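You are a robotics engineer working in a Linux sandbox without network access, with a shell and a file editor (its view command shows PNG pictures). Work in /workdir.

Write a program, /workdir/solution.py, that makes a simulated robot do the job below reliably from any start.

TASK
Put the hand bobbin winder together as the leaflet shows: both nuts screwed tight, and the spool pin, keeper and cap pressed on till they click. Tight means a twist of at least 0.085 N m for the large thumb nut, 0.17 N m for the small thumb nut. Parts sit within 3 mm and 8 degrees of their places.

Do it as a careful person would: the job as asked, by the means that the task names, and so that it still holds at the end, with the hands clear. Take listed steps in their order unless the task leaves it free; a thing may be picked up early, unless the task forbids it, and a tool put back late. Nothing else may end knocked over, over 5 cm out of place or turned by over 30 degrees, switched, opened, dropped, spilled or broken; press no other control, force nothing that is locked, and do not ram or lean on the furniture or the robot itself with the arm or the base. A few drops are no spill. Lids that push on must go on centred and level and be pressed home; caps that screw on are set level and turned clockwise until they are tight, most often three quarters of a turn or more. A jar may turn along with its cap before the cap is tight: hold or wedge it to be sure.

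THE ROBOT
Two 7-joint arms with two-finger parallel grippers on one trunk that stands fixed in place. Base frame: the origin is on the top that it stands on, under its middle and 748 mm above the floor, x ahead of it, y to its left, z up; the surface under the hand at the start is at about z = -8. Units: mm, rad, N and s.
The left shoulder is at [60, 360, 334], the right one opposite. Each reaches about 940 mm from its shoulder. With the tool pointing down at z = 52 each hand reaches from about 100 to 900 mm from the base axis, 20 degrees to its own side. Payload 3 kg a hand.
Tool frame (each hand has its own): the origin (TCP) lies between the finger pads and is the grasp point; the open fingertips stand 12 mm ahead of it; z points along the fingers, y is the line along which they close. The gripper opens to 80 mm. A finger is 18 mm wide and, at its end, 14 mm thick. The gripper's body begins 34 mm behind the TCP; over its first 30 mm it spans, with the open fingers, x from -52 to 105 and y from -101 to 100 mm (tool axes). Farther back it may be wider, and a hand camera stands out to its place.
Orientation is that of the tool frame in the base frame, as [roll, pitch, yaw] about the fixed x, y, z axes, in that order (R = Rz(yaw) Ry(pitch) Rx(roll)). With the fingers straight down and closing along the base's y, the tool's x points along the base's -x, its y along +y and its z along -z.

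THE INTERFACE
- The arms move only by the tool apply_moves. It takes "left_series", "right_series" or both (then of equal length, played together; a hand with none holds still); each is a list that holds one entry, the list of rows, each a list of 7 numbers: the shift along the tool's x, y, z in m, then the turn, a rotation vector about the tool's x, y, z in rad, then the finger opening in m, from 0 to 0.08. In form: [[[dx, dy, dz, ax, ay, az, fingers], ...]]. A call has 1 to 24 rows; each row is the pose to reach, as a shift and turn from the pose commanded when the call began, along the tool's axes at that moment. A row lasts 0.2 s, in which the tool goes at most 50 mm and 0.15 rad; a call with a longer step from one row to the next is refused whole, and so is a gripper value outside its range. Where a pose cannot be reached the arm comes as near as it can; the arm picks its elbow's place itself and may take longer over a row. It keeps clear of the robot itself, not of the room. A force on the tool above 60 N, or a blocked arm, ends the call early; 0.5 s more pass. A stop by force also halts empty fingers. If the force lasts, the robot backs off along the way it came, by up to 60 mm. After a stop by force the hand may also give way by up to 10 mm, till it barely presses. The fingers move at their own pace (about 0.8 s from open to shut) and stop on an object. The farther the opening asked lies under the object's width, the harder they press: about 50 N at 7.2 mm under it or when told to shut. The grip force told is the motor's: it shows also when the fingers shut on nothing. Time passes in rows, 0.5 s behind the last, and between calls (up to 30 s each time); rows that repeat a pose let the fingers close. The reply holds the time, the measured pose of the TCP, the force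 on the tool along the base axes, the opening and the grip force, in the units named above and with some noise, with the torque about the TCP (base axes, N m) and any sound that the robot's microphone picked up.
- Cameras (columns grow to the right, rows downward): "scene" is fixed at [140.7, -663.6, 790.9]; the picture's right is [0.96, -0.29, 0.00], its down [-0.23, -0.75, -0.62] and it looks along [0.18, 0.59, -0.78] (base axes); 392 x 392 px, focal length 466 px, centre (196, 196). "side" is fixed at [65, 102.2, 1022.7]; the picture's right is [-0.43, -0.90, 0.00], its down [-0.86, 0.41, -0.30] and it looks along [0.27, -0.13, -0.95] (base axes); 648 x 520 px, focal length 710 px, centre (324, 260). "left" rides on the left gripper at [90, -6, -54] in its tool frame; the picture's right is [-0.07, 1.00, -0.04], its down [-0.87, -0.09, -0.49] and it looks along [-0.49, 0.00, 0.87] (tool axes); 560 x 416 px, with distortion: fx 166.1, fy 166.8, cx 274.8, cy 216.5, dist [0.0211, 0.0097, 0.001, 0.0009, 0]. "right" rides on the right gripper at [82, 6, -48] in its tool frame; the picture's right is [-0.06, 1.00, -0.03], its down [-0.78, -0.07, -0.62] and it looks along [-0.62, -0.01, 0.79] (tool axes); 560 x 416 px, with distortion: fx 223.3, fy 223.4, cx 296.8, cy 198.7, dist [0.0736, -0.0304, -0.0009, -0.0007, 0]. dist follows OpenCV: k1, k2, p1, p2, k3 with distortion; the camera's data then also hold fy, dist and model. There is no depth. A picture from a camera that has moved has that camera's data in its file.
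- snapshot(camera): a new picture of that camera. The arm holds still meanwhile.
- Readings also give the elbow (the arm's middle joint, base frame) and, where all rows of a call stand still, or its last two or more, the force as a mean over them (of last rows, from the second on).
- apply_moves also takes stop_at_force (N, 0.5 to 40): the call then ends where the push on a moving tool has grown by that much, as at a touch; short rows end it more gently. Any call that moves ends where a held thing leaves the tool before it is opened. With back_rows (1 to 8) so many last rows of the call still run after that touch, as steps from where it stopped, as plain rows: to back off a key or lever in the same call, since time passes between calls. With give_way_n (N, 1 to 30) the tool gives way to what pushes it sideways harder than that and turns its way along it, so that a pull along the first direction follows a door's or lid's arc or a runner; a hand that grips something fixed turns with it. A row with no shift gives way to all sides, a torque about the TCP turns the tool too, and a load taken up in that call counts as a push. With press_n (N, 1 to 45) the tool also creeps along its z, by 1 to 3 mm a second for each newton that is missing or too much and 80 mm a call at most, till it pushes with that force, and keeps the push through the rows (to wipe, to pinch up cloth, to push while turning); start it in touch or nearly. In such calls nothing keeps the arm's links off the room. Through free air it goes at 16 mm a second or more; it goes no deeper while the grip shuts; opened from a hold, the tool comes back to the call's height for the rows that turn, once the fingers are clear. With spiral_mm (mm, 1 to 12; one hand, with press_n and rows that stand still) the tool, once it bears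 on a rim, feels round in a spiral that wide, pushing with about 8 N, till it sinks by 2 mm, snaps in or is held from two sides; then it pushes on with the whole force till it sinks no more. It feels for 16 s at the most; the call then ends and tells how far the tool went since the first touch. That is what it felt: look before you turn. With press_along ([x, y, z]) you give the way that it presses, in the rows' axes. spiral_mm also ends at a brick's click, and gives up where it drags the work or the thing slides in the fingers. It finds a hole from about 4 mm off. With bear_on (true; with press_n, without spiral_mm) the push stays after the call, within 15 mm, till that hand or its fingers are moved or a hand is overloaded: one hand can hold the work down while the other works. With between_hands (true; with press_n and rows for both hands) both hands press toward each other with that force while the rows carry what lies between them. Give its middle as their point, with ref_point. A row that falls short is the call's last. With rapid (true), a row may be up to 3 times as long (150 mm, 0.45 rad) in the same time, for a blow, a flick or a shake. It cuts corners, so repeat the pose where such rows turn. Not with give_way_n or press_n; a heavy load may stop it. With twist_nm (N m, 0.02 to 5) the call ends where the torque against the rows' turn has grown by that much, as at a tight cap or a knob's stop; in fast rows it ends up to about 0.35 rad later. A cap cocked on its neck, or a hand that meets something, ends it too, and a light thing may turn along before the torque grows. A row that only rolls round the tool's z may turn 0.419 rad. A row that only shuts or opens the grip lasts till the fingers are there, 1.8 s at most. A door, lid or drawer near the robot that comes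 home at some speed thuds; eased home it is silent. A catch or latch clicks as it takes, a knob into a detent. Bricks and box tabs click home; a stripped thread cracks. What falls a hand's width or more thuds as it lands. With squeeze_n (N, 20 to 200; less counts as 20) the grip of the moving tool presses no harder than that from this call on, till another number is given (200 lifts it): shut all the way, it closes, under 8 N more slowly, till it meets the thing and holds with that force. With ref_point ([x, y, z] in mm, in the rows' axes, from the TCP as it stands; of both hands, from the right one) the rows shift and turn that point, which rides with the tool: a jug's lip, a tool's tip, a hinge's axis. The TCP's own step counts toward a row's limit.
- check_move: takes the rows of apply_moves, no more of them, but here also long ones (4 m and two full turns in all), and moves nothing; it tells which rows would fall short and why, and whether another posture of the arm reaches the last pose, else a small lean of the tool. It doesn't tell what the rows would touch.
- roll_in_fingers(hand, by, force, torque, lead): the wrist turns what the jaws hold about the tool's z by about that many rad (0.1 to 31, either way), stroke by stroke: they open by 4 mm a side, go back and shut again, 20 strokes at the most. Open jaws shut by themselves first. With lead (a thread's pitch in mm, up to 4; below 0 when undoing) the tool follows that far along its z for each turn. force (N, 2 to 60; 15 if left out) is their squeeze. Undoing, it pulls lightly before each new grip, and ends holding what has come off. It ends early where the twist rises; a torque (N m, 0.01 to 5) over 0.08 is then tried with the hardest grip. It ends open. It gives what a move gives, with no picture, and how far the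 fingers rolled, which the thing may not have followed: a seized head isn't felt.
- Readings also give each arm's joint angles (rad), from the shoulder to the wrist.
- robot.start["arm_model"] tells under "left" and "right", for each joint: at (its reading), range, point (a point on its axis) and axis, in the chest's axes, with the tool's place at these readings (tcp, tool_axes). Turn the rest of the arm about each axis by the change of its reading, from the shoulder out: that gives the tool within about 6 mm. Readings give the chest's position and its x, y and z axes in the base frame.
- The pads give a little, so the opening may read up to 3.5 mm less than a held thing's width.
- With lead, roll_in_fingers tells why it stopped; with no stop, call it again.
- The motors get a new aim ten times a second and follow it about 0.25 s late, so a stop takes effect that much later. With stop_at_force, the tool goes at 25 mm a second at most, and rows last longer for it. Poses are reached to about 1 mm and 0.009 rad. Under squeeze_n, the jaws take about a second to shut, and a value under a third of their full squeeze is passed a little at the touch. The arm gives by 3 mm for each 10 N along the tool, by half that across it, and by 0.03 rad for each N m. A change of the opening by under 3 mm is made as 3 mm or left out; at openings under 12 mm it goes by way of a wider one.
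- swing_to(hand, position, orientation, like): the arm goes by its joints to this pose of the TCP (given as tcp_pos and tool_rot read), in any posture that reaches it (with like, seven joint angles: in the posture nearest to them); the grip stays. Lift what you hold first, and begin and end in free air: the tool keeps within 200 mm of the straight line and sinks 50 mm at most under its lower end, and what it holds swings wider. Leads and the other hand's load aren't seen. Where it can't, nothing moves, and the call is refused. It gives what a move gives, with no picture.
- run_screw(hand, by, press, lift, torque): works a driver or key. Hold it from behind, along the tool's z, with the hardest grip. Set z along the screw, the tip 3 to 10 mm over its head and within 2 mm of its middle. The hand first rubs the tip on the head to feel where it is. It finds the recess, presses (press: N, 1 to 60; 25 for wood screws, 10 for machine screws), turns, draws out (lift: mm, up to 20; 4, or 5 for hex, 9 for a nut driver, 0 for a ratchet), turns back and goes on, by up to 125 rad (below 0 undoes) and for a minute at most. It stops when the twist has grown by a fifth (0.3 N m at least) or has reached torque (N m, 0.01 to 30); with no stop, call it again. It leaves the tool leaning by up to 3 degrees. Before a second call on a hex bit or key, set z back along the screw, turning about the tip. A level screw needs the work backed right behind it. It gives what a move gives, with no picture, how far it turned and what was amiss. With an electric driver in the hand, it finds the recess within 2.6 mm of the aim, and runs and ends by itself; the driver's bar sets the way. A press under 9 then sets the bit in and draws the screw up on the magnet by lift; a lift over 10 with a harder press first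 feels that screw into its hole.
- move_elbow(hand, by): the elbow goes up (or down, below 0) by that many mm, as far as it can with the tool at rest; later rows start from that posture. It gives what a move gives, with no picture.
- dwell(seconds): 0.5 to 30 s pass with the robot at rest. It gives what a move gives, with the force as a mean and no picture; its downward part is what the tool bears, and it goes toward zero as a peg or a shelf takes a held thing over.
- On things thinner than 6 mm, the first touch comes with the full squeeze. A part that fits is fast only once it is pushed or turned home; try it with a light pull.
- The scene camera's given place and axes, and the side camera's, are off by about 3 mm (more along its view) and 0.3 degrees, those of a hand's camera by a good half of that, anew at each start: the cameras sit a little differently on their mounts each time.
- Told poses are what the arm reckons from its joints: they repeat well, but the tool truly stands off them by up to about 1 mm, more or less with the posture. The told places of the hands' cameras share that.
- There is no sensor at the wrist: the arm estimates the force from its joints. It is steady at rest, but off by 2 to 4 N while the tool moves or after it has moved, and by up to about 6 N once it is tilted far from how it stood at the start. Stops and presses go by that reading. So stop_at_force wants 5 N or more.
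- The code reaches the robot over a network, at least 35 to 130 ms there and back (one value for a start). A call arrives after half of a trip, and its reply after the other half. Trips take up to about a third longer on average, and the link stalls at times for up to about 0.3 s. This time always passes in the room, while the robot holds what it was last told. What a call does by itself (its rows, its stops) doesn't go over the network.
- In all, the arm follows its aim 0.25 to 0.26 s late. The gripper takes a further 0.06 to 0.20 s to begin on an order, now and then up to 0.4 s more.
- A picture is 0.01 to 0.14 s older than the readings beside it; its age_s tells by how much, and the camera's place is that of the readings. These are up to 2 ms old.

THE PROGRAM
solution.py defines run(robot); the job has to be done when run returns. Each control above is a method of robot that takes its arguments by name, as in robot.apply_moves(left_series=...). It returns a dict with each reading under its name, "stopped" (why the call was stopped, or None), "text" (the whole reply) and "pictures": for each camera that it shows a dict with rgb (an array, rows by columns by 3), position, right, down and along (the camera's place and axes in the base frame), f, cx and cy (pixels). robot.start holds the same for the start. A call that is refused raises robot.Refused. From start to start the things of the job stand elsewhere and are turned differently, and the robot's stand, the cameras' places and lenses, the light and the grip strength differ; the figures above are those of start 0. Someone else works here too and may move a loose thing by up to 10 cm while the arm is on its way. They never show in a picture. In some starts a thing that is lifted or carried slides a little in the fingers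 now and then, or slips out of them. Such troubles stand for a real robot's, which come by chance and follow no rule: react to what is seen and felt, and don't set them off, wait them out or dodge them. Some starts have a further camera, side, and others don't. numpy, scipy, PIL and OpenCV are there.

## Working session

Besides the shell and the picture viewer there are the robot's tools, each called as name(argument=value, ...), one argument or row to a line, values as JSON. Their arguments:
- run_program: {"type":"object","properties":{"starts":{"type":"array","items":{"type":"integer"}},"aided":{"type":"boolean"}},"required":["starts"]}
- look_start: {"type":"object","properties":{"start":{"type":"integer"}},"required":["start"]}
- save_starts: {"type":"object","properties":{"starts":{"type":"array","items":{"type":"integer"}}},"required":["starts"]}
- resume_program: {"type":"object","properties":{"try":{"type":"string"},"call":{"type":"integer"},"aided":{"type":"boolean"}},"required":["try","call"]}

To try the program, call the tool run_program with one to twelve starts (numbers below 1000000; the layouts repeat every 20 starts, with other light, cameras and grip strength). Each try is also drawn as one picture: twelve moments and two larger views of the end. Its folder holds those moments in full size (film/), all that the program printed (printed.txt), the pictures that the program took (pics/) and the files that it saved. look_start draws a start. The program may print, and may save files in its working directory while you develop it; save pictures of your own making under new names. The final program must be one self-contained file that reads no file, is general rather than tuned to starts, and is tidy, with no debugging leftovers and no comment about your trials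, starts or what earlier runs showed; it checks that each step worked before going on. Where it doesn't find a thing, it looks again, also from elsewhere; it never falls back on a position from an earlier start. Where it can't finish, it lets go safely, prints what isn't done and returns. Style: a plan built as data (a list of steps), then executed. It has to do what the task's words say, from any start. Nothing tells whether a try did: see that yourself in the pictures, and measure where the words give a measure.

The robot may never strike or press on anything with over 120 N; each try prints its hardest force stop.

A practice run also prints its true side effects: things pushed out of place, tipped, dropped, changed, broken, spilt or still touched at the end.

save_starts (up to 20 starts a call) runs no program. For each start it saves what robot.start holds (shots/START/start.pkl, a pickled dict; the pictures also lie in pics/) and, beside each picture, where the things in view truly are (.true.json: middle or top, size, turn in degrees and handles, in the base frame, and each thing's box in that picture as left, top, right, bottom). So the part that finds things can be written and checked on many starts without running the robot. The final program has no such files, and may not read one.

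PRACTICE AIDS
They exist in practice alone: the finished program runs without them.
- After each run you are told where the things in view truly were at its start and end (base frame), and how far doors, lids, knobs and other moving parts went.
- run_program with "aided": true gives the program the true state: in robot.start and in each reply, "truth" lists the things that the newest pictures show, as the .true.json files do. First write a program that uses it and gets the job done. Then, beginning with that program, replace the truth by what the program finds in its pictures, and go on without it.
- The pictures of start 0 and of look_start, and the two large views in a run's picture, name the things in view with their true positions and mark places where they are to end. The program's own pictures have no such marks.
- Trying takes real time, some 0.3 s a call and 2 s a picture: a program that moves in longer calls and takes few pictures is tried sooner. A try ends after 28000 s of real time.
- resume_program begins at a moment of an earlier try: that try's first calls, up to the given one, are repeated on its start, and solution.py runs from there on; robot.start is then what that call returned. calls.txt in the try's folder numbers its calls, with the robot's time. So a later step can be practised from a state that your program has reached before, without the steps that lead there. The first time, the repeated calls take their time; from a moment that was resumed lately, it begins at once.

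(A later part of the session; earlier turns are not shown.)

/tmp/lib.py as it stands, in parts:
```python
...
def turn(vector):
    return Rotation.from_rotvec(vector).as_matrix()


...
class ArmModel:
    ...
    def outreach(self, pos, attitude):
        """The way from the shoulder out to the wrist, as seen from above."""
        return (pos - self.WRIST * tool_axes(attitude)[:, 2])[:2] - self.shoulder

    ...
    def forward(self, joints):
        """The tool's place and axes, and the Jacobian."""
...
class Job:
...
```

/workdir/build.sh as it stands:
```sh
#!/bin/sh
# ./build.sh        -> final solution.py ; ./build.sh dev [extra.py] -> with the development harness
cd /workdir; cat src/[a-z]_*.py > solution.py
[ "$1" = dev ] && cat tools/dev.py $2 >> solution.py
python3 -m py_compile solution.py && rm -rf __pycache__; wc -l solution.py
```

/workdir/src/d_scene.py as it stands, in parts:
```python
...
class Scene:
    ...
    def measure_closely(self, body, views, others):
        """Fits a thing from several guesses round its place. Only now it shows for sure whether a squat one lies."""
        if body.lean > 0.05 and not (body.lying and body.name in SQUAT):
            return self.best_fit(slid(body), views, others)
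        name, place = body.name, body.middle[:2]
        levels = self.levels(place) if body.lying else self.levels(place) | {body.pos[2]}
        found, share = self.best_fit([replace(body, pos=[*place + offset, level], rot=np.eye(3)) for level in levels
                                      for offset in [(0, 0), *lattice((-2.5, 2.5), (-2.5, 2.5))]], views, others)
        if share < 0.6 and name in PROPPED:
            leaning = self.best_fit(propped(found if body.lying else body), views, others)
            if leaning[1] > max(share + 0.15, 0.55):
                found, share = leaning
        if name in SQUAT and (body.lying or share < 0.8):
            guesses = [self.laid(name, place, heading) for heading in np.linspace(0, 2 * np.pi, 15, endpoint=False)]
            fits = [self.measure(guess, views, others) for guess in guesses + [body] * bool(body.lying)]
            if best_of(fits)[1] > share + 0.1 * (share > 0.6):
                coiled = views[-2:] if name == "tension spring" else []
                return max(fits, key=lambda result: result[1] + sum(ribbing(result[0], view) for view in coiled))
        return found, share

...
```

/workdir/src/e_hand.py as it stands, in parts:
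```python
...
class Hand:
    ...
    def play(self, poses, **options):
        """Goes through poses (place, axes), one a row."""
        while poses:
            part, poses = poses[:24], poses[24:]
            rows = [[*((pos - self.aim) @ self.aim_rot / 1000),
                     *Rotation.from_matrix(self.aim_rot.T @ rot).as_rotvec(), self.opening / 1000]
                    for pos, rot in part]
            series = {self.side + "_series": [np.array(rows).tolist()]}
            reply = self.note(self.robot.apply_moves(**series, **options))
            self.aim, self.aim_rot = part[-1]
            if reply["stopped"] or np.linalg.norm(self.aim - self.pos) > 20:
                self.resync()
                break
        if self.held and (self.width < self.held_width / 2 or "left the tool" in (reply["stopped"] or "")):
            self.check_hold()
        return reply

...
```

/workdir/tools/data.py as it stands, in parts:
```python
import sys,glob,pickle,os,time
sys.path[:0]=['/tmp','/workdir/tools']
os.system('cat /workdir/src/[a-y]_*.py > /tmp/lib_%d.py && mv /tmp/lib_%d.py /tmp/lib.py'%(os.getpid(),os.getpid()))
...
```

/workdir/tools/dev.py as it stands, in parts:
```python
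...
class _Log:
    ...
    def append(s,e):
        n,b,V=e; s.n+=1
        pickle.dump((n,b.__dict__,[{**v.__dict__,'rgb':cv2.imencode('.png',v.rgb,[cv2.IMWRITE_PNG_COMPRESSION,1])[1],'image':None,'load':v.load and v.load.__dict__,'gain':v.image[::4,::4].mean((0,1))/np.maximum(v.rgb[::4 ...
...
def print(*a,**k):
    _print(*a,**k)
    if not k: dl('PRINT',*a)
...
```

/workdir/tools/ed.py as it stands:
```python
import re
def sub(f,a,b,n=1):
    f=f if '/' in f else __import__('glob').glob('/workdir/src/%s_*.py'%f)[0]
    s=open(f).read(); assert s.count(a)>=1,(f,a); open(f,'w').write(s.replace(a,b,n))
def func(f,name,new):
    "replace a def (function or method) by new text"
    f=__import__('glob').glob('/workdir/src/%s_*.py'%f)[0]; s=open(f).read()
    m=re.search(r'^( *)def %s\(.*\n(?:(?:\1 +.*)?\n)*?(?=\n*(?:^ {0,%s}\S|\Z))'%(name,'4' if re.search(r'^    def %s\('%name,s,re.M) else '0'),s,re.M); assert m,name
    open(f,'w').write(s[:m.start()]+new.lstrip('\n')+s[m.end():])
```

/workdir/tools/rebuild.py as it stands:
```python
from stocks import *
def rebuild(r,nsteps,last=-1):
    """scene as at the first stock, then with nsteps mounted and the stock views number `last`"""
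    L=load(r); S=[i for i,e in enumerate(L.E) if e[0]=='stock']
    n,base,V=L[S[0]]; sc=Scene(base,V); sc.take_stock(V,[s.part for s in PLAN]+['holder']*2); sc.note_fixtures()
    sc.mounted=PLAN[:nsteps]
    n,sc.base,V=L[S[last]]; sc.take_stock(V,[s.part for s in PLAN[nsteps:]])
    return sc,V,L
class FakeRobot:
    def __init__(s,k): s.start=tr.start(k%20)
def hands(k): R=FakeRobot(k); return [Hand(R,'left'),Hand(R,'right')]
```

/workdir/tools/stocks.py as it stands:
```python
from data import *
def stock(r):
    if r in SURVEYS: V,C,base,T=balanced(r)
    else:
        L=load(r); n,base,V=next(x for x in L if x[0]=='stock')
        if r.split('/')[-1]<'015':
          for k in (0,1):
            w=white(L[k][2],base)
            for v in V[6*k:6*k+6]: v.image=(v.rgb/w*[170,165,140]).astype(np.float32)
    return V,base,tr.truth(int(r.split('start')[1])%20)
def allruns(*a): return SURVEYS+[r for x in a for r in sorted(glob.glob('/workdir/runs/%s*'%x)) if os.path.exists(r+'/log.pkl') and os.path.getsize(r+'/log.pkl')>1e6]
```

```bash
cd /workdir && python3 - <<'E'
import sys; sys.path.insert(0,'/workdir/tools')
from ed import *
try: sub('d','share + 0.1 * (share > 0.6):','share + 0.1 * (share > 0.6 and not body.lying):')
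except AssertionError: print('skip')
E
cat tools/x_squat.py; cat tools/res.sh; ./build.sh dev tools/x_squat.py; df -h /workdir | tail -1; du -sh runs
```

```text
# stress test (aided): drops the small parts while they are carried, and fetches them again
import random
def _truth(hand,name):
    for cam in (hand.side,'scene'):
        T=[t for t in hand.robot.snapshot(camera=cam)['truth'] if t['name']==name]
        if T: return np.array(T[0]['centre']).round(),T[0]['tilt']
def _run(robot):
    R=random.Random(int(robot.start['pictures']['scene']['rgb'].sum()))
    job=Job(robot,PLAN); job.look_around(); sc=job.scene
    for i in R.sample(WHICH,len(WHICH)):
        st=PLAN[i]
        for rnd in range(ROUNDS+1):
            if job.hands[0].time>2700 or job.hands[1].time>2700: return
            dl('STEP',st.part); sc.shunned,job.sweeps=[],[0,50,-60]; h=None
            for k in range(6):
                try: h=job.fetch(st); break
                except job.mishaps as e:
                    dl('PRINT',e); sc.shunned+=[Stance(2.0,x,x.pos,x.attitude,0) for x in job.hands]; job.free_hands()
                    if not job.sweeps and ('not found' in str(e) or 'no hand' in str(e)): break
            if not h: dl('RES LOST',st.part,_truth(job.hands[0],st.part)); break
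            try:
                h.move([*h.aim[:2],sc.level+HOVER+10])
                if rnd: dl('RES got',k,_truth(h,st.part)[1])
                if rnd==ROUNDS: job.free_hands(); break
                s=seat_stance(sc,h,st,upright_tilt(h.held)); tip=R.choice(TIPS)
                if tip: job.travel(h,[max(h.aim[0],330),*h.aim[1:]],(h.arm.easy_yaw(h.aim),tip,0))
                d=unit((sc.base.pos-h.aim)*(1,1,0)); h.held=None; h.opening=h.width+25
                h.move(h.aim+d*R.choice((35,100))); robot.dwell(seconds=2)
                dl('RES DROP',st.part,tip,_truth(h,st.part))
            except job.mishaps as e: dl('RES mishap',st.part,e)
            job.free_hands()
WHICH,ROUNDS,TIPS=[7,4,11,8,1,3],2,(0,0,-0.6,-1.0)
#!/bin/sh
for d in /workdir/runs/$1*; do echo "== ${d##*_start}"; grep -h "RES\|PRINT" $d/dev.txt | sed 's/.*\(RES\|PRINT\) //; s/array//; s/[.,()]//g; s/  */ /g; s/\[ /[/; s/it lay on its side.*/LAY/; s/thumb //; s/long-arm //; s/bobbin keeper/keeper/; s/tension //; s/spool cap/cap/' | grep -v confirmed | cut -c1-48 | tr '\n' ';' | sed 's/;DROP /\n/g; s/DROP //' | grep -v "\] 0;got 0 [0-9]\{1,2\};\?$"; done
1898 solution.py
/dev/vda        252G   15G   67G  19% /
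14G	runs
```

run_program(
  starts=[245,251,253,254,246,249],
  aided=true,
)

```text
start 245: the program ran to its end; ended at 1631 s after 1023 calls; force stops 0; side effects: none; picture: runs/060_start245/film.png
truly, at the start (base frame, mm): crank wheel middle [514.0, -248.0, 23.0], turned 72.0 degrees; drive spindle middle [514.0, 28.0, 37.0], turned 4.0 degrees; long-arm bobbin middle [451.0, 322.0, 10.0], turned -14.0 degrees; tension disc middle [377.0, 187.0, 19.0], turned -67.0 degrees; tension disc middle [369.0, 256.0, 19.0], turned 96.0 degrees; tension spring middle [359.0, 324.0, 13.0], turned 150.0 degrees; large spool middle [529.0, -132.0, 35.0], turned -174.0 degrees; large thumb nut middle [349.0, -423.0, 12.0], turned -43.0 degrees; bobbin keeper middle [549.0, -411.0, 12.0], turned 124.0 degrees; small thumb nut middle [384.0, -269.0, 12.0], turned -22.0 degrees; spool pin middle [513.0, 231.0, 18.0], turned -102.0 degrees; spool cap middle [446.0, -429.0, 13.0], turned -95.0 degrees; bobbin winder leaflet middle [679.0, -35.0, 128.0], turned -84.0 degrees; winder base middle [372.0, -70.0, 43.0], turned -84.0 degrees; project board middle [406.0, -67.0, 9.0], turned -84.0 degrees
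truly, at the end (base frame, mm): crank wheel middle [514.0, -248.0, 23.0], turned 72.0 degrees; drive spindle middle [514.0, 28.0, 37.0], turned 4.0 degrees; long-arm bobbin middle [295.0, 131.0, 10.0], turned -113.0 degrees; tension disc middle [377.0, 187.0, 19.0], turned -67.0 degrees; tension disc middle [369.0, 256.0, 19.0], turned 96.0 degrees; tension spring middle [259.0, 286.0, 13.0], turned 157.0 degrees; large spool middle [529.0, -132.0, 35.0], turned -174.0 degrees; large thumb nut middle [339.0, -449.0, 12.0], turned -2.0 degrees; bobbin keeper middle [541.0, -427.0, 12.0], turned -42.0 degrees; small thumb nut middle [406.0, -301.0, 12.0], turned -32.0 degrees; spool pin middle [513.0, 231.0, 18.0], turned -102.0 degrees; spool cap middle [473.0, -374.0, 13.0], turned -86.0 degrees
truly, parts that move: door lever turns from 0 (shut) to 40 (open) degrees: -0 at the start, -0 to -0 on the way, -0 at the end
confirmed 0 real 1115 cpu 115 mem 258

start 251: the program ran to its end; ended at 1875 s after 1100 calls; force stops 0; side effects: none; picture: runs/060_start251/film.png
truly, at the start (base frame, mm): crank wheel middle [437.0, -207.0, 17.0], turned 68.0 degrees; drive spindle middle [385.0, 155.0, 31.0], turned -146.0 degrees; long-arm bobbin middle [414.0, 263.0, 5.0], turned 30.0 degrees; tension disc middle [371.0, 246.0, 14.0], turned 111.0 degrees; tension disc middle [370.0, 312.0, 14.0], turned 108.0 degrees; tension spring middle [379.0, 377.0, 8.0], turned -133.0 degrees; large spool middle [488.0, 99.0, 29.0], turned 63.0 degrees; large thumb nut middle [469.0, -389.0, 7.0], turned 128.0 degrees; bobbin keeper middle [511.0, -379.0, 7.0], turned 20.0 degrees; small thumb nut middle [293.0, -149.0, 7.0], turned 106.0 degrees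; spool pin middle [481.0, 356.0, 12.0], turned -21.0 degrees; spool cap middle [308.0, -342.0, 8.0], turned -139.0 degrees; bobbin winder leaflet middle [650.0, 6.0, 123.0], turned -89.0 degrees; project board middle [375.0, 1.0, 4.0], turned -89.0 degrees; winder base middle [342.0, 0.0, 37.0], turned -89.0 degrees
truly, at the end (base frame, mm): crank wheel middle [437.0, -207.0, 17.0], turned 68.0 degrees; drive spindle middle [385.0, 155.0, 31.0], turned -146.0 degrees; long-arm bobbin middle [319.0, -256.0, 5.0], turned -28.0 degrees; tension disc middle [371.0, 246.0, 14.0], turned 111.0 degrees; tension disc middle [370.0, 312.0, 14.0], turned 108.0 degrees; tension spring middle [269.0, 283.0, 8.0], turned 164.0 degrees; large spool middle [488.0, 99.0, 29.0], turned 63.0 degrees; large thumb nut middle [379.0, -356.0, 7.0], turned -171.0 degrees; bobbin keeper middle [481.0, -353.0, 7.0], turned 24.0 degrees; small thumb nut middle [420.0, -313.0, 7.0], turned 26.0 degrees; spool pin middle [480.0, 354.0, 12.0], turned -62.0 degrees; spool cap middle [279.0, -316.0, 8.0], turned -142.0 degrees
confirmed 0 real 1264 cpu 133 mem 259

start 253: the program ran to its end; ended at 1515 s after 948 calls; force stops 0; side effects: none; picture: runs/060_start253/film.png
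truly, at the start (base frame, mm): crank wheel middle [487.0, -124.0, 22.0], turned 0.0 degrees; drive spindle middle [443.0, 152.0, 36.0], turned -2.0 degrees; long-arm bobbin middle [480.0, 369.0, 10.0], turned -72.0 degrees; tension disc middle [380.0, 318.0, 19.0], turned -84.0 degrees; tension disc middle [377.0, 385.0, 19.0], turned -84.0 degrees; tension spring middle [456.0, 453.0, 12.0], turned 100.0 degrees; large spool middle [500.0, 184.0, 34.0], turned -43.0 degrees; large thumb nut middle [316.0, -298.0, 11.0], turned 24.0 degrees; bobbin keeper middle [414.0, -283.0, 12.0], turned -9.0 degrees; small thumb nut middle [494.0, -314.0, 11.0], turned 162.0 degrees; spool pin middle [425.0, 433.0, 17.0], turned -22.0 degrees; spool cap middle [500.0, -272.0, 13.0], turned -68.0 degrees; bobbin winder leaflet middle [666.0, 76.0, 128.0], turned -88.0 degrees; winder base middle [358.0, 68.0, 42.0], turned -87.0 degrees; project board middle [391.0, 69.0, 9.0], turned -87.0 degrees
truly, at the end (base frame, mm): crank wheel middle [487.0, -124.0, 22.0], turned 0.0 degrees; drive spindle middle [443.0, 152.0, 36.0], turned -2.0 degrees; long-arm bobbin middle [460.0, 271.0, 10.0], turned -74.0 degrees; tension disc middle [380.0, 318.0, 19.0], turned -84.0 degrees; tension disc middle [377.0, 385.0, 19.0], turned -84.0 degrees; tension spring middle [768.0, 297.0, 2.0], turned 1.0 degrees; large spool middle [500.0, 184.0, 34.0], turned -43.0 degrees; large thumb nut middle [344.0, -276.0, 11.0], turned -80.0 degrees; bobbin keeper middle [318.0, -136.0, 12.0], turned 7.0 degrees; small thumb nut middle [425.0, -292.0, 11.0], turned 139.0 degrees; spool pin middle [424.0, 431.0, 17.0], turned -69.0 degrees; spool cap middle [463.0, -230.0, 13.0], turned -72.0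 degrees; laundry tub middle [631.0, -826.0, 28.0], turned -83.0 degrees
confirmed 0 real 991 cpu 98 mem 259

start 254: the program ran to its end; ended at 1704 s after 1089 calls; force stops 0; side effects: none; picture: runs/060_start254/film.png
truly, at the start (base frame, mm): crank wheel middle [423.0, -263.0, 24.0], turned 18.0 degrees; drive spindle middle [466.0, -30.0, 38.0], turned -174.0 degrees; long-arm bobbin middle [370.0, -472.0, 11.0], turned 11.0 degrees; tension disc middle [341.0, 179.0, 20.0], turned -73.0 degrees; tension disc middle [335.0, 246.0, 20.0], turned -87.0 degrees; tension spring middle [241.0, 226.0, 14.0], turned 27.0 degrees; large spool middle [487.0, 35.0, 36.0], turned -49.0 degrees; large thumb nut middle [310.0, -293.0, 13.0], turned -28.0 degrees; bobbin keeper middle [490.0, -415.0, 13.0], turned 5.0 degrees; small thumb nut middle [250.0, 285.0, 13.0], turned 173.0 degrees; spool pin middle [519.0, 310.0, 9.0], turned 13.0 degrees; spool cap middle [340.0, -393.0, 14.0], turned 49.0 degrees; bobbin winder leaflet middle [636.0, -57.0, 129.0], turned -85.0 degrees; project board middle [363.0, -71.0, 10.0], turned -85.0 degrees; winder base middle [329.0, -74.0, 43.0], turned -85.0 degrees
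truly, at the end (base frame, mm): crank wheel middle [424.0, -263.0, 24.0], turned 18.0 degrees; drive spindle middle [466.0, -30.0, 38.0], turned -174.0 degrees; long-arm bobbin middle [411.0, -434.0, 11.0], turned 64.0 degrees; tension disc middle [340.0, 179.0, 20.0], turned -73.0 degrees; tension disc middle [310.0, 328.0, 8.0], turned -137.0 degrees; tension spring middle [426.0, 292.0, 14.0], turned -7.0 degrees; large spool middle [487.0, 35.0, 36.0], turned -49.0 degrees; large thumb nut middle [383.0, -356.0, 13.0], turned -78.0 degrees; bobbin keeper middle [468.0, -408.0, 13.0], turned -113.0 degrees; small thumb nut middle [263.0, 95.0, 13.0], turned -155.0 degrees; spool pin middle [519.0, 310.0, 9.0], turned 13.0 degrees; spool cap middle [309.0, -442.0, 14.0], turned 126.0 degrees
truly, parts that move: door lever turns from 0 (shut) to 40 (open) degrees: -0 at the start, -0 to -0 on the way, -0 at the end
confirmed 0 real 1196 cpu 144 mem 259

start 246: the program ran to its end; ended at 1657 s after 1024 calls; force stops 0; side effects: none; picture: runs/060_start246/film.png
truly, at the start (base frame, mm): crank wheel middle [454.0, -252.0, 24.0], turned -55.0 degrees; drive spindle middle [494.0, 57.0, 37.0], turned 119.0 degrees; long-arm bobbin middle [451.0, -396.0, 11.0], turned 31.0 degrees; tension disc middle [350.0, 210.0, 20.0], turned -93.0 degrees; tension disc middle [343.0, 276.0, 20.0], turned 77.0 degrees; tension spring middle [477.0, -323.0, 14.0], turned -148.0 degrees; large spool middle [443.0, 35.0, 35.0], turned 171.0 degrees; large thumb nut middle [498.0, -406.0, 13.0], turned -148.0 degrees; bobbin keeper middle [277.0, 304.0, 13.0], turned -153.0 degrees; small thumb nut middle [491.0, 228.0, 13.0], turned 37.0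 degrees; spool pin middle [457.0, 347.0, 18.0], turned 26.0 degrees; spool cap middle [320.0, -345.0, 14.0], turned -33.0 degrees; bobbin winder leaflet middle [636.0, 6.0, 129.0], turned -84.0 degrees; winder base middle [342.0, -39.0, 43.0], turned -84.0 degrees; project board middle [375.0, -35.0, 10.0], turned -84.0 degrees
truly, at the end (base frame, mm): crank wheel middle [454.0, -252.0, 24.0], turned -55.0 degrees; drive spindle middle [494.0, 57.0, 37.0], turned 119.0 degrees; long-arm bobbin middle [404.0, -352.0, 11.0], turned 40.0 degrees; tension disc middle [350.0, 210.0, 20.0], turned -93.0 degrees; tension disc middle [343.0, 276.0, 20.0], turned 77.0 degrees; tension spring middle [318.0, -282.0, 14.0], turned 168.0 degrees; large spool middle [443.0, 35.0, 35.0], turned 171.0 degrees; large thumb nut middle [469.0, -385.0, 13.0], turned -153.0 degrees; bobbin keeper middle [239.0, 275.0, 13.0], turned -147.0 degrees; small thumb nut middle [277.0, 117.0, 13.0], turned -34.0 degrees; spool pin middle [457.0, 347.0, 18.0], turned 26.0 degrees; spool cap middle [304.0, -343.0, 14.0], turned -37.0 degrees
truly, parts that move: door lever turns from 0 (shut) to 40 (open) degrees: -0 at the start, -0 to -0 on the way, -0 at the end
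confirmed 0 real 1103 cpu 112 mem 261

start 249: the program ran to its end; ended at 1910 s after 1126 calls; force stops 0; side effects: none; picture: runs/060_start249/film.png
truly, at the start (base frame, mm): crank wheel middle [462.0, -222.0, 21.0], turned -121.0 degrees; drive spindle middle [319.0, 61.0, 35.0], turned 25.0 degrees; long-arm bobbin middle [505.0, -318.0, 8.0], turned -136.0 degrees; tension disc middle [318.0, 167.0, 17.0], turned -65.0 degrees; tension disc middle [312.0, 235.0, 17.0], turned -100.0 degrees; tension spring middle [460.0, -402.0, 11.0], turned 27.0 degrees; large spool middle [471.0, 84.0, 33.0], turned -130.0 degrees; large thumb nut middle [373.0, -417.0, 10.0], turned -98.0 degrees; bobbin keeper middle [396.0, 223.0, 10.0], turned 91.0 degrees; small thumb nut middle [278.0, 208.0, 10.0], turned 150.0 degrees; spool pin middle [240.0, 260.0, 15.0], turned 43.0 degrees; spool cap middle [505.0, -396.0, 11.0], turned 135.0 degrees; bobbin winder leaflet middle [616.0, -56.0, 126.0], turned -84.0 degrees; project board middle [342.0, -83.0, 7.0], turned -84.0 degrees; winder base middle [309.0, -86.0, 40.0], turned -84.0 degrees
truly, at the end (base frame, mm): crank wheel middle [462.0, -222.0, 21.0], turned -121.0 degrees; drive spindle middle [319.0, 61.0, 35.0], turned 25.0 degrees; long-arm bobbin middle [411.0, -424.0, 8.0], turned 112.0 degrees; tension disc middle [376.0, 250.0, 5.0], turned 47.0 degrees; tension disc middle [312.0, 235.0, 17.0], turned -100.0 degrees; tension spring middle [469.0, -398.0, 11.0], turned 9.0 degrees; large spool middle [471.0, 84.0, 33.0], turned -130.0 degrees; large thumb nut middle [330.0, -432.0, 10.0], turned -35.0 degrees; bobbin keeper middle [283.0, -356.0, 10.0], turned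 91.0 degrees; small thumb nut middle [376.0, 136.0, 10.0], turned -131.0 degrees; spool pin middle [242.0, 257.0, 15.0], turned -6.0 degrees; spool cap middle [402.0, -344.0, 11.0], turned 137.0 degrees; door lever middle [673.0, 834.0, 274.0], turned to -0.0 degrees (shut 0.0, open 40.0)
truly, parts that move: door lever turns from 0 (shut) to 40 (open) degrees: -0 at the start, -0 to -0 on the way, -0 at the end
confirmed 0 real 1352 cpu 148 mem 257
```

```bash
cd /workdir && tools/res.sh 060
```

```text
== 245
keeper -06 [538 -430 13] 90;LAY;got 1 2
keeper 0 [472 -352 13] 90;LAY;LAY;got 2 180
== 246
spring 0 [485 -383 13] 90;LAY;got 1 0
== 249
bobbin 0 [469 -298 8] 180;got 0 180
spring -10 [459 -387 10] 90;LAY;got 1 0
keeper -10 [394 217 10] 90;LAY;it slipped out of the fingers;it stood too cramped and has been slid out first;it stood too cramped and has been slid out first;got 4 0
== 251
large nut -10 [443 -413 0] 20;got 0 20
large nut 0 [444 -454 -3] 180;got 0 180
spring -10 [383 355 7] 90;LAY;the fingers did not close on it;LAY;got 3 180
spring 0 [273 228 8] 180;got 0 180
small nut -06 [338 -93 26] 0;got 0 0;mishap cap the left arm fell short of its goal;got 0 0
keeper -06 [486 -367 7] 90;LAY;got 1 0
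== 253
large nut -06 [354 -213 11] 180;got 0 180
large nut -10 [348 -228 11] 180;got 0 180
spring 0 [768 297 2] 90;it was not found;LOST spring [768 297 2] 90;
== 254
keeper -10 [487 -412 14] 90;LAY;got 1 180
keeper 0 [461 -396 13] 180;got 0 180
small nut -06 [336 282 18] 90;LAY;got 1 180
spring -06 [349 132 13] 90;LAY;got 1 0;
```

```bash
cd /workdir && W=170 ./dv 060_start249 "DROP bobbin keeper -1" | head -40; echo; W=170 ./dv 060_start254 "DROP small thumb nut -0.6" | head -20
```

```text
1371 #847 RES DROP bobbin keeper -1.0 (array([394.,217.,10.]),90)
1379 #851 swing_to left [360.2,620.1,290.3] F [-1.7,-2.4,1.6] M -0.03 w 38.5 
1382 #853 swing_to left [360.0,619.9,289.9] F [-0.4,-0.3,0.3] M 0.07 w 38.5 
1382 #853 STEP bobbin keeper
1387 #855 swing_to left [359.8,619.5,289.6] F [-0.3,0.4,-0.3] M -0.02 w 80.1 
1393 #857 swing_to left [469.8,79.8,194.8] F [-0.7,-1.7,0.1] M -0.47 w 80.1 
1407 #871 swing_to left [359.5,620.2,289.7] F [-0.5,-1.7,0.5] M 0.02 w 80.1 
1412 #873 swing_to right [360.0,-620.1,290.0] F [0.5,-1.9,-0.3] M 0.15 w 79.9 
1418 #875 swing_to right [470.0,-80.2,195.5] F [-0.7,-1.0,-0.7] M -0.13 w 79.9 
1431 #888 stock 30 12 of 12 [('nk wheel',462,-221,16),('ge spool',470,84,33),('ion disc',311,235,17),('pool pin',239,260,16,'L'),(' spindle',319,61,34),('pool cap',403,-3
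1435 #889 swing_to right [360.1,-619.8,289.6] F [-1.2,-0.4,0.9] M 0.05 w 79.9 
1438 #890 swing_to left [359.4,620.6,289.6] F [-0.7,0.8,1.8] M -0.01 w 80.1 
1443 #892 swing_to left [392.4,216.0,137.1] F [-1.5,-1.5,0.4] M -0.07 w 80.1 
1447 #898 follow 31 bobbin keeper [392.29 216.42 9.07] [1.23 1.17 0.89] ax [-0.38 0.92 -0.01] q 0.91 TRUE-est [0.5 -0.6 0. ] tilt 90
1447 #898 stance left [393.18 218.41 19.34] [-1.18 0.3 0. ] cost 2.3
1459 #903 left {'squeeze_n': 200.0} [393.0,218.6,19.9] F [-0.8,-1.8,2.4] M 0.29 w 13.4 
1459 #903 held [-4.78 0. 11.83] tilt -1.278
1460 #904 PRINT it lay on its side and has to be stood up first
1467 #907 swing_to left [393.5,218.0,137.2] F [-0.6,0.0,1.1] M 0.17 w 13.4 
1471 #908 left [291.5,-243.7,136.3] F [-3.8,-0.9,-0.9] M -0.54 w 13.4 left hand out of reach,approached as far as the arm can: row 14 (row 14: the arm would meet the othe
1471 #908 off aim left [1.48 17.01 -0.72] [291.5 -243.7 136.3] [-1.99 -0.7 0. ] [1.08 0.93 0.38 1.2 -0.64 1.68 -0.42]
1492 #914 swing_to left [231.4,-88.7,282.0] F [-1.5,0.7,1.6] M -0.1 w 13.4 
1496 #915 left [287.9,-252.2,143.7] F [-2.2,-1.0,-1.0] M -0.56 w 13.4 left hand out of reach,approached as far as the arm can: row 7 (row 7: the arm would meet the other 
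1496 #915 off aim left [-2.12 8.51 6.68] [287.9 -252.2 143.7] [-1.99 -0.7 0. ] [0.94 1.02 0.67 1.13 -0.86 1.8 -0.37]
1521 #921 swing_to left [227.5,-90.5,281.8] F [-2.1,-1.2,0.2] M -0.05 w 13.4 
1522 #922 left [227.4,-90.5,281.7] F [-1.6,-0.5,0.6] M -0.07 w 80.1 heard: thud
1527 #924 INHAND true-kin (tool) [131.2 -204.8 260.4] tilt 0 kin 48
1529 #926 INHAND true-kin (tool) [13.3 -202.7 202.3] tilt 0 kin 47
1533 #928 swing_to left [340.2,309.9,195.5] F [1.0,-0.3,1.9] M -0.2 w 80.1 
1534 #930 INHAND true-kin (tool) [12.6 -383.2 201.9] tilt 0 kin 47
1536 #932 INHAND true-kin (tool) [129.9 -383.5 258.4] tilt 0 kin 47
1538 #934 INHAND true-kin (tool) [129.5 -563. 258.2] tilt 0 kin 47
1540 #936 INHAND true-kin (tool) [13.5 -563.2 201.9] tilt 0 kin 48
1544 #938 swing_to left [360.0,619.7,290.4] F [-1.7,-0.8,1.0] M 0.01 w 80.1 
1548 #940 swing_to right [360.3,-619.8,289.5] F [0.3,-2.2,1.1] M 0.07 w 79.9 
1553 #942 swing_to right [469.8,-130.5,195.0] F [-0.5,-1.1,-0.3] M -0.22 w 79.9 
1566 #955 stock 32 12 of 12 [('nk wheel',462,-221,16),('ge spool',470,84,33),('ion disc',311,235,17),('pool pin',239,260,16,'L'),(' spindle',319,61,34),('pool cap',403,-3
1574 #956 swing_to right [360.3,-620.3,290.1] F [0.8,-0.1,0.4] M 0.07 w 79.9 
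1577 #957 swing_to left [360.2,619.3,290.1] F [-1.3,0.4,0.4] M 0.04 w 80.1 
1586 #960 swing_to left [227.3,-74.3,137.2] F [-1.5,-0.3,2.0] M -0.23 w 80.1 

 857 #551 RES DROP small thumb nut -0.6 (array([336.,282.,18.]),90)
 867 #556 swing_to right [359.8,-620.1,290.1] F [-0.7,-1.8,-0.3] M -0.02 w 48.3 
 871 #558 swing_to right [360.2,-619.6,289.7] F [0.0,-0.4,0.4] M -0.03 w 48.3 
 871 #558 STEP small thumb nut
 874 #560 swing_to left [360.1,620.5,289.6] F [-0.9,-2.7,1.3] M 0.1 w 80.2 
 880 #562 swing_to left [470.1,80.1,194.8] F [-4.6,-0.5,-2.0] M -0.1 w 80.2 
 894 #576 swing_to left [359.7,620.3,289.5] F [-1.7,-0.5,-1.1] M 0.14 w 80.2 
 898 #578 swing_to right [360.1,-619.3,289.9] F [0.4,-1.2,0.6] M -0.08 w 80.2 
 904 #580 swing_to right [469.5,-80.1,195.0] F [1.7,-0.3,0.7] M -0.15 w 80.2 
 915 #592 swing_to right [340.0,-440.2,195.0] F [1.4,0.1,0.1] M -0.01 w 80.2 
 917 #594 stock 20 11 of 12 [('nk wheel',423,-262,19),('pool cap',340,-393,14),('ge spool',486,35,36),('ion disc',340,179,20),('pool pin',517,310,9,'L'),(' spindle',465,-
 925 #595 swing_to right [360.2,-619.7,290.1] F [1.1,-0.5,-0.7] M 0.0 w 80.2 
 929 #597 swing_to left [359.6,620.1,289.3] F [-2.0,-1.5,-0.3] M 0.13 w 80.2 
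 934 #599 swing_to left [469.8,129.7,195.2] F [-1.9,-2.3,-0.3] M -0.18 w 80.2 
 948 #613 swing_to left [359.9,620.3,289.7] F [-1.9,-0.3,0.3] M -0.04 w 80.2 
 952 #615 swing_to right [360.7,-619.7,289.8] F [0.6,0.2,0.9] M -0.06 w 80.2 
 957 #617 swing_to right [469.9,-129.9,195.1] F [1.7,0.4,-0.1] M -0.13 w 80.2 
 970 #630 stock 21 12 of 12 [('nk wheel',423,-262,19),('pool cap',340,-393,14),('ge spool',486,35,36),('ion disc',340,179,20),('pool pin',517,310,9,'L'),(' spindle',465,-
 978 #631 swing_to right [362.2,-620.1,290.7] F [1.2,0.0,0.9] M 0.05 w 80.2 
 987 #634 swing_to right [334.4,286.3,140.2] F [0.2,-0.6,-1.2] M -0.23 w 80.2 
```

```bash
cd /workdir && grep -h -A1 "would meet" runs/0[3-6]*/dev.txt | grep -v "^--" | sed 's/F \[.*w / w /; s/apply_moves//; s/hand out of reach, approached as far as the arm can//; s/  */ /g' | cut -c1-220 | head -30; grep -l "would meet" runs/0[3-6]*/dev.txt
```

```text
 716 #355 right [308.0, 230.5, 118.4] w 11: the arm would meet the other arm; short by 4.0 mm and 0.052 rad)
 716 #355 off aim right [ -0.91 2.09 -11.33] [308. 230.5 118.4] [ 1.96 -1. 0. ] [ 0.95 1.33 0.94 0.8 -1.19 2.16 -0.32]
 716 #356 right [308.7, 230.1, 118.2] w 1: the arm would meet the other arm; short by 32.0 mm and 0.0 rad)
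 723 #358 swing_to right [246.1, 82.9, 280.0] w 22.5 
 726 #359 right [298.5, 206.5, 156.3] w 9: the arm would meet the other arm; short by 11.0 mm and 0.052 rad)
 732 #362 swing_to right [246.7, 82.5, 279.6] w 22.5 
 438 #188 right [357.1, -6.6, 144.8] w 19: the arm would meet the other arm; short by 7.0 mm and 0.017 rad)
 438 #188 off aim right [-0.13 -7.26 0.45] [357.1 -6.6 144.8] [1.67 0. 0. ] [ 0.27 0.1 0.58 2.52 -0.12 0.54 -0.69]
 446 #193 right [357.8, -7.0, 92.7] w 1: the arm would meet the other arm; short by 7.0 mm and 0.0 rad)
 446 #193 off aim right [ 0.5 -11.36 0.69] [357.8 -7. 92.7] [1.67 0. 0. ] [ 0.33 0.26 0.49 2.51 -0.31 0.42 -0.55]
 447 #194 right [357.7, -7.0, 92.7] w 1: the arm would meet the other arm; short by 6.0 mm and 0.0 rad)
 447 #194 off aim right [ 0.56 -13.76 0.89] [357.7 -7. 92.7] [1.67 0. 0. ] [ 0.33 0.26 0.49 2.51 -0.31 0.42 -0.55]
 448 #195 right [357.8, -7.0, 92.7] w 1: the arm would meet the other arm; short by 6.0 mm and 0.0 rad)
 448 #195 off aim right [ 0.75 -16.16 1.1 ] [357.8 -7. 92.7] [1.67 0. 0. ] [ 0.33 0.26 0.49 2.51 -0.31 0.42 -0.55]
 448 #196 right [357.6, -6.9, 93.8] w 1: the arm would meet the other arm; short by 5.0 mm and 0.0 rad)
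 448 #196 off aim right [ 0.67 -18.06 2.37] [357.6 -6.9 93.8] [1.67 0. 0. ] [ 0.33 0.26 0.5 2.51 -0.31 0.42 -0.55]
 449 #197 right [357.6, -6.9, 93.8] w 1: the arm would meet the other arm; short by 6.0 mm and 0.0 rad)
 450 #198 right [357.6, -6.9, 93.8] w 1: the arm would meet the other arm; short by 22.0 mm and 0.0 rad)
 451 #199 right [357.6, -6.9, 93.8] w 1: the arm would meet the other arm; short by 7.0 mm and 0.0 rad)
 451 #199 off aim right [ 0.05 -7.26 1.44] [357.6 -6.9 93.8] [2.06 0. 0. ] [ 0.33 0.26 0.5 2.51 -0.31 0.42 -0.55]
 441 #189 right [292.4, -93.5, 137.5] w 18: the arm would meet the other arm; short by 4.0 mm and 0.017 rad)
 448 #194 right [291.8, -93.4, 84.4] w 1: the arm would meet the other arm; short by 4.0 mm and 0.0 rad)
 448 #194 off aim right [ 0.36 -5.25 5.68] [291.8 -93.4 84.4] [1.64 0. 0. ] [ 0.31 0.05 0.52 2.86 -0.11 0.23 -0.7 ]
 449 #195 right [291.7, -93.4, 84.3] w 1: the arm would meet the other arm; short by 4.0 mm and 0.0 rad)
 449 #195 off aim right [ 0.25 -6.61 7.64] [291.7 -93.4 84.3] [1.64 0. 0. ] [ 0.31 0.05 0.52 2.86 -0.11 0.23 -0.7 ]
 450 #196 right [291.7, -93.4, 84.3] w 1: the arm would meet the other arm; short by 4.0 mm and 0.0 rad)
 450 #196 off aim right [ 0.18 -7.97 9.65] [291.7 -93.4 84.3] [1.64 0. 0. ] [ 0.31 0.05 0.52 2.86 -0.11 0.23 -0.7 ]
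 450 #197 right [291.7, -93.4, 84.3] w 1: the arm would meet the other arm; short by 4.0 mm and 0.0 rad)
 450 #197 off aim right [ 0.12 -9.11 11.32] [291.7 -93.4 84.3] [1.64 0. 0. ] [ 0.31 0.05 0.52 2.86 -0.11 0.23 -0.7 ]
 451 #198 right [291.7, -93.4, 84.3] w 1: the arm would meet the other arm; short by 4.0 mm and 0.0 rad)
runs/030_start110/dev.txt
runs/046_start144/dev.txt
runs/046_start155/dev.txt
runs/059_start250/dev.txt
runs/059_start251/dev.txt
runs/059_start253/dev.txt
runs/059_start257/dev.txt
runs/060_start249/dev.txt
runs/060_start251/dev.txt
```

```bash
cd /workdir && ./py <<'E'
from rebuild import *
import re
H=hands(9); out=[]
for f in glob.glob('runs/0[3-6]*/dev.txt'):
    for l in open(f):
        m=re.search(r'stance (\w+) \[(.*?)\] \[(.*?)\]',l)
        if m:
            h=H[m[1]=='right']; o=H[m[1]!='right']; p=np.array(m[2].split(),float); a=np.array(m[3].split(),float)
            out.append((round(np.linalg.norm(o.arm.outreach(p,a))),f[5:17],m[1],p,a))
out.sort(key=lambda x:x[0])
for o in out[:14]: print(*o)
h=H[1]; J=Job.ELBOW_BACK
rot,shift=np.eye(3),np.zeros(3)
for point,step in zip(h.arm.points,turn(h.arm.axes*(J-h.arm.rest)[:,None])):
    print(rot@point+shift); shift,rot=shift+rot@(point-step@point),rot@step
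print(h.arm.forward(J)[0])
E
```

```text
177 046_start155 left [ 234.84 -387.66   14.87] [-3.13 -0.    0.  ]
177 056_start195 left [ 235.27 -387.61   26.6 ] [-3.13  0.    0.  ]
177 057_start275 left [ 235.54 -386.86   15.4 ] [-3.13 -0.    0.  ]
177 057_start255 left [ 235.19 -386.97   15.81] [-3.13 -0.    0.  ]
177 052_start175 left [ 235.17 -387.31   26.26] [-3.13  0.    0.  ]
177 045_start135 left [ 234.8  -387.65   15.8 ] [-3.13 -0.    0.  ]
177 034_start135 left [ 234.67 -388.09   15.63] [-3.13 -0.    0.  ]
177 056_start175 left [ 235.35 -387.28   26.29] [-3.13  0.    0.  ]
177 051_start175 left [ 235.03 -387.2    26.  ] [-3.13  0.    0.  ]
177 057_start235 left [ 235.16 -387.37   14.97] [-3.13 -0.    0.  ]
178 050_start175 left [ 235.61 -387.19   16.14] [-3.13 -0.    0.  ]
189 034_start137 left [ 236.81 -293.31   16.07] [-2.09 -0.    0.  ]
189 059_start257 left [ 236.66 -293.44   16.06] [-2.09 -0.    0.  ]
189 045_start137 left [ 237.04 -293.2    16.75] [-2.09 -0.    0.  ]
[  60.11 -360.08  334.1 ]
[  60.11 -360.08  334.1 ]
[-159.02 -494.47  517.97]
[-102.04 -545.78  548.33]
[ 282.36 -605.35  494.02]
[ 282.36 -605.35  494.02]
[ 369.33 -604.47  386.19]
[ 368.28 -603.97  286.2 ]
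```

```bash
cd /workdir && for r in 046_start155 059_start250 059_start251 059_start253 059_start257 060_start251; do echo == $r; grep -h -A1 "would meet" runs/$r/dev.txt | grep -v "^--" | sed 's/F \[.*w / w /; s/apply_moves//; s/hand out of reach, approached as far as the arm can//; s/  */ /g' | cut -c1-160 | head -4; done; grep -c "out of reach" runs/05[078]*/dev.txt runs/04[79]*/dev.txt | grep -v ":0"
```

```text
== 046_start155
 441 #189 right [292.4, -93.5, 137.5] w 18: the arm would meet the other arm; short by 4.0 mm and 0.017 rad)
 448 #194 right [291.8, -93.4, 84.4] w 1: the arm would meet the other arm; short by 4.0 mm and 0.0 rad)
 448 #194 off aim right [ 0.36 -5.25 5.68] [291.8 -93.4 84.4] [1.64 0. 0. ] [ 0.31 0.05 0.52 2.86 -0.11 0.23 -0.7 ]
 449 #195 right [291.7, -93.4, 84.3] w 1: the arm would meet the other arm; short by 4.0 mm and 0.0 rad)
== 059_start250
1394 #914 left [329.7, -261.0, 145.1] w 9: the arm would meet the other arm; short by 1.0 mm and 0.157 rad)
1396 #915 left [332.7, -227.3, 137.1] w 37.1 heard: thud
== 059_start251
1790 #924 left [235.7, -365.8, 257.8] w 24: the arm would meet the other arm; short by 6.0 mm and 0.017 rad)
1791 #925 left [235.8, -365.8, 257.8] w 1: the arm would meet the other arm; short by 3.0 mm and 0.0 rad)
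1794 #926 swing_to left [225.7, -89.9, 280.6] w 15.7 
1797 #927 left [296.0, -258.8, 189.2] w 7: the arm would meet the other arm; short by 10.0 mm and 0.035 rad)
== 059_start253
 516 #312 left [309.9, -315.1, 149.4] w 6: the arm would meet the other arm; short by 4.0 mm and 0.105 rad)
 518 #313 left [308.5, -314.1, 239.1] w 3: the arm is stretched; short by 11.0 mm and 0.0 rad)
 522 #314 left [228.4, -352.2, 287.7] w 21: the arm would meet the other arm; short by 5.0 mm and 0.017 rad)
 523 #315 left [228.5, -352.2, 287.7] w 1: the arm would meet the other arm; short by 4.0 mm and 0.017 rad)
== 059_start257
 381 #227 left [315.9, -235.3, 145.5] w 9: the arm would meet the other arm; short by 5.0 mm and 0.052 rad)
 381 #227 off aim left [-14.1 1.26 0.89] [ 315.9 -235.3 145.5] [-2.07 -1. 0. ] [ 0.87 1.2 0.94 1.02 -1.23 2.08 -0.42]
 416 #235 left [321.8, -220.7, 157.1] w 10: the arm would meet the other arm; short by 22.0 mm and 0.105 rad)
 440 #241 swing_to left [257.3, -77.4, 279.2] w 12.2 
== 060_start251
1364 #808 left [314.9, -341.4, 144.6] w 4: the arm would meet the other arm; short by 2.0 mm and 0.07 rad)
1364 #808 off aim left [-15.1 0.09 0.33] [ 314.9 -341.4 144.6] [-2.02 -1. 0. ] [ 1.3 1.09 -0.05 0.81 -0.17 1.49 -0.7 ]
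1384 #813 left [295.5, -258.1, 189.3] w 7: the arm would meet the other arm; short by 10.0 mm and 0.035 rad)
1405 #819 swing_to left [230.8, -89.1, 279.9] w 15.4 
```

```bash
cd /workdir && W=190 ./dv 060_start249 "stock 32" | grep -v swing_to | head -30; grep "stock 3[0-9]\|stock 4" runs/060_start249/dev.txt | grep -o "stock [0-9]*\|('ion disc[^)]*)" | tr '\n' ' '; grep "RES DROP" runs/060_start249/dev.txt
```

```text
1566 #955 stock 32 12 of 12 [('nk wheel',462,-221,16),('ge spool',470,84,33),('ion disc',311,235,17),('pool pin',239,260,16,'L'),(' spindle',319,61,34),('pool cap',403,-343,10),('humb nut',3
1587 #962 INHAND true-kin (tool) [23.4 0.7 114.7] tilt 0 kin 82
1589 #964 INHAND true-kin (tool) [74.9 1.1 46.1] tilt 0 kin 82
1590 #966 INHAND true-kin (tool) [14.7 0.7 55. ] tilt 0 kin 82
1590 #966 follow 33 bobbin keeper [233.54 -72.75 9.17] [0.45 -0.03 -0.4 ] ax [0. 0. 1.] q 0.55 TRUE-est [0. -0.2 1.2] tilt 0
1590 #966 stance left [227.96 -73.8 28.75] [-2.97 0.15 0. ] cost 11.5
1602 #969 PRINT it slipped out of the fingers
1634 #984 follow 34 bobbin keeper [233.99 -72.78 8.77] [-0.43 -0.56 0.49] ax [0. 0. 1.] q 0.57 TRUE-est [0.4 0.3 0.7] tilt 0
1634 #984 stance right [227.66 -74.97 29.24] [3.41 0.15 0. ] cost 12.0
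1648 #987 right [226.3,-75.4,30.7] F [0.1,-0.2,1.1] M 0.0 w 0.0 stopped by force
1661 #991 PRINT it stood too cramped and has been slid out first
1684 #998 off aim left [2.38 -1.97 4.08] [203.6 -88.7 141.1] [-1.45 -0. 0. ] [0.34 0.19 0.89 2.49 -0.27 0.54 0.01]
1690 #1005 follow 35 bobbin keeper [201.22 -86.73 9.26] [31.73 14.73 -0.19] ax [0. 0. 1.] q 0.87 TRUE-est [0. -1. 0.9] tilt 0
1706 #1012 follow 36 bobbin keeper [232.95 -72. 9.08] [0.19 -0.63 -0.04] ax [0. 0. 1.] q 0.66 TRUE-est [-0.1 -0.4 1. ] tilt 0
1706 #1012 stance left [227.11 -73.64 29.02] [-2.98 0.15 0. ] cost 13.5
1717 #1015 left [227.3,-73.7,30.4] F [-2.0,-0.8,2.8] M -0.13 w 0.0 stopped by force
1730 #1019 PRINT it stood too cramped and has been slid out first
1761 #1035 follow 37 bobbin keeper [198.14 -72.63 9.04] [0.57 0.42 -0.15] ax [0. 0. 1.] q 0.94 TRUE-est [0.3 -0.8 1.1] tilt 0
1761 #1035 stance left [198.72 -72.21 16.87] [-1.45 -0. 0. ] cost 1.5
1770 #1040 left {'squeeze_n': 200.0} [199.1,-72.4,16.9] F [-2.1,0.4,2.1] M -0.06 w 13.2 
1770 #1040 held [0.31 -0. 14.93] tilt 0.005
1773 #1043 RES got 4 0
1774 #1044 left [233.7,-76.1,146.5] F [-1.2,-0.3,0.8] M -0.08 w 38.3 heard: thud
1777 #1045 dwell right [360.6,-620.1,290.1] F [-1.5,-1.7,0.3] M -0.09 w 0.0 
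1777 #1046 RES DROP bobbin keeper 0 (array([221.,-76.,10.]),0)
1790 #1052 STEP bobbin keeper
1844 #1091 stock 38 12 of 12 [('nk wheel',462,-221,16),('ge spool',470,84,33),('ion disc',311,235,17),('pool pin',239,260,16,'L'),(' spindle',319,61,34),('pool cap',403,-343,10),('humb nut',
1864 #1102 follow 39 bobbin keeper [219.97 -75.03 9. ] [1.07 0.1 0.01] ax [0. 0. 1.] q 0.88 TRUE-est [-0. -1.1 1. ] tilt 0
1864 #1102 stance left [221.03 -74.93 17. ] [-3. -0. 0.] cost 1.5
1879 #1110 left {'squeeze_n': 200.0} [221.1,-74.7,16.9] F [-0.6,1.1,2.2] M 0.01 w 13.4 
stock 4 ('ion disc', 317, 168, 16) ('ion disc', 311, 235, 17) stock 30 ('ion disc', 311, 235, 17) ('ion disc', 376, 249, 5) stock 32 ('ion disc', 311, 235, 17) ('ion disc', 376, 249, 5) stock 38 ('ion disc', 311, 235, 17) ('ion disc', 376, 249, 5)  156 #83 RES DROP spool cap -0.6 (array([ 474., -366.,   11.]), 0)
 244 #144 RES DROP spool cap -0.6 (array([ 456., -351.,   11.]), 0)
 373 #227 RES DROP large thumb nut -1.0 (array([ 349., -388.,   10.]), 0)
 470 #290 RES DROP large thumb nut -1.0 (array([ 331., -391.,   10.]), 0)
 608 #378 RES DROP long-arm bobbin 0 (array([ 477., -287.,    8.]), 0)
 693 #436 RES DROP long-arm bobbin 0 (array([ 469., -298.,    8.]), 180)
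 836 #522 RES DROP small thumb nut -1.0 (array([338., 171.,  10.]), 0)
 944 #589 RES DROP small thumb nut 0 (array([339., 171.,  10.]), 0)
1098 #681 RES DROP tension spring -1.0 (array([ 459., -387.,   10.]), 90)
1235 #762 RES DROP tension spring 0 (array([ 458., -410.,   11.]), 0)
1371 #847 RES DROP bobbin keeper -1.0 (array([394., 217.,  10.]), 90)
1777 #1046 RES DROP bobbin keeper 0 (array([221., -76.,  10.]), 0)
```

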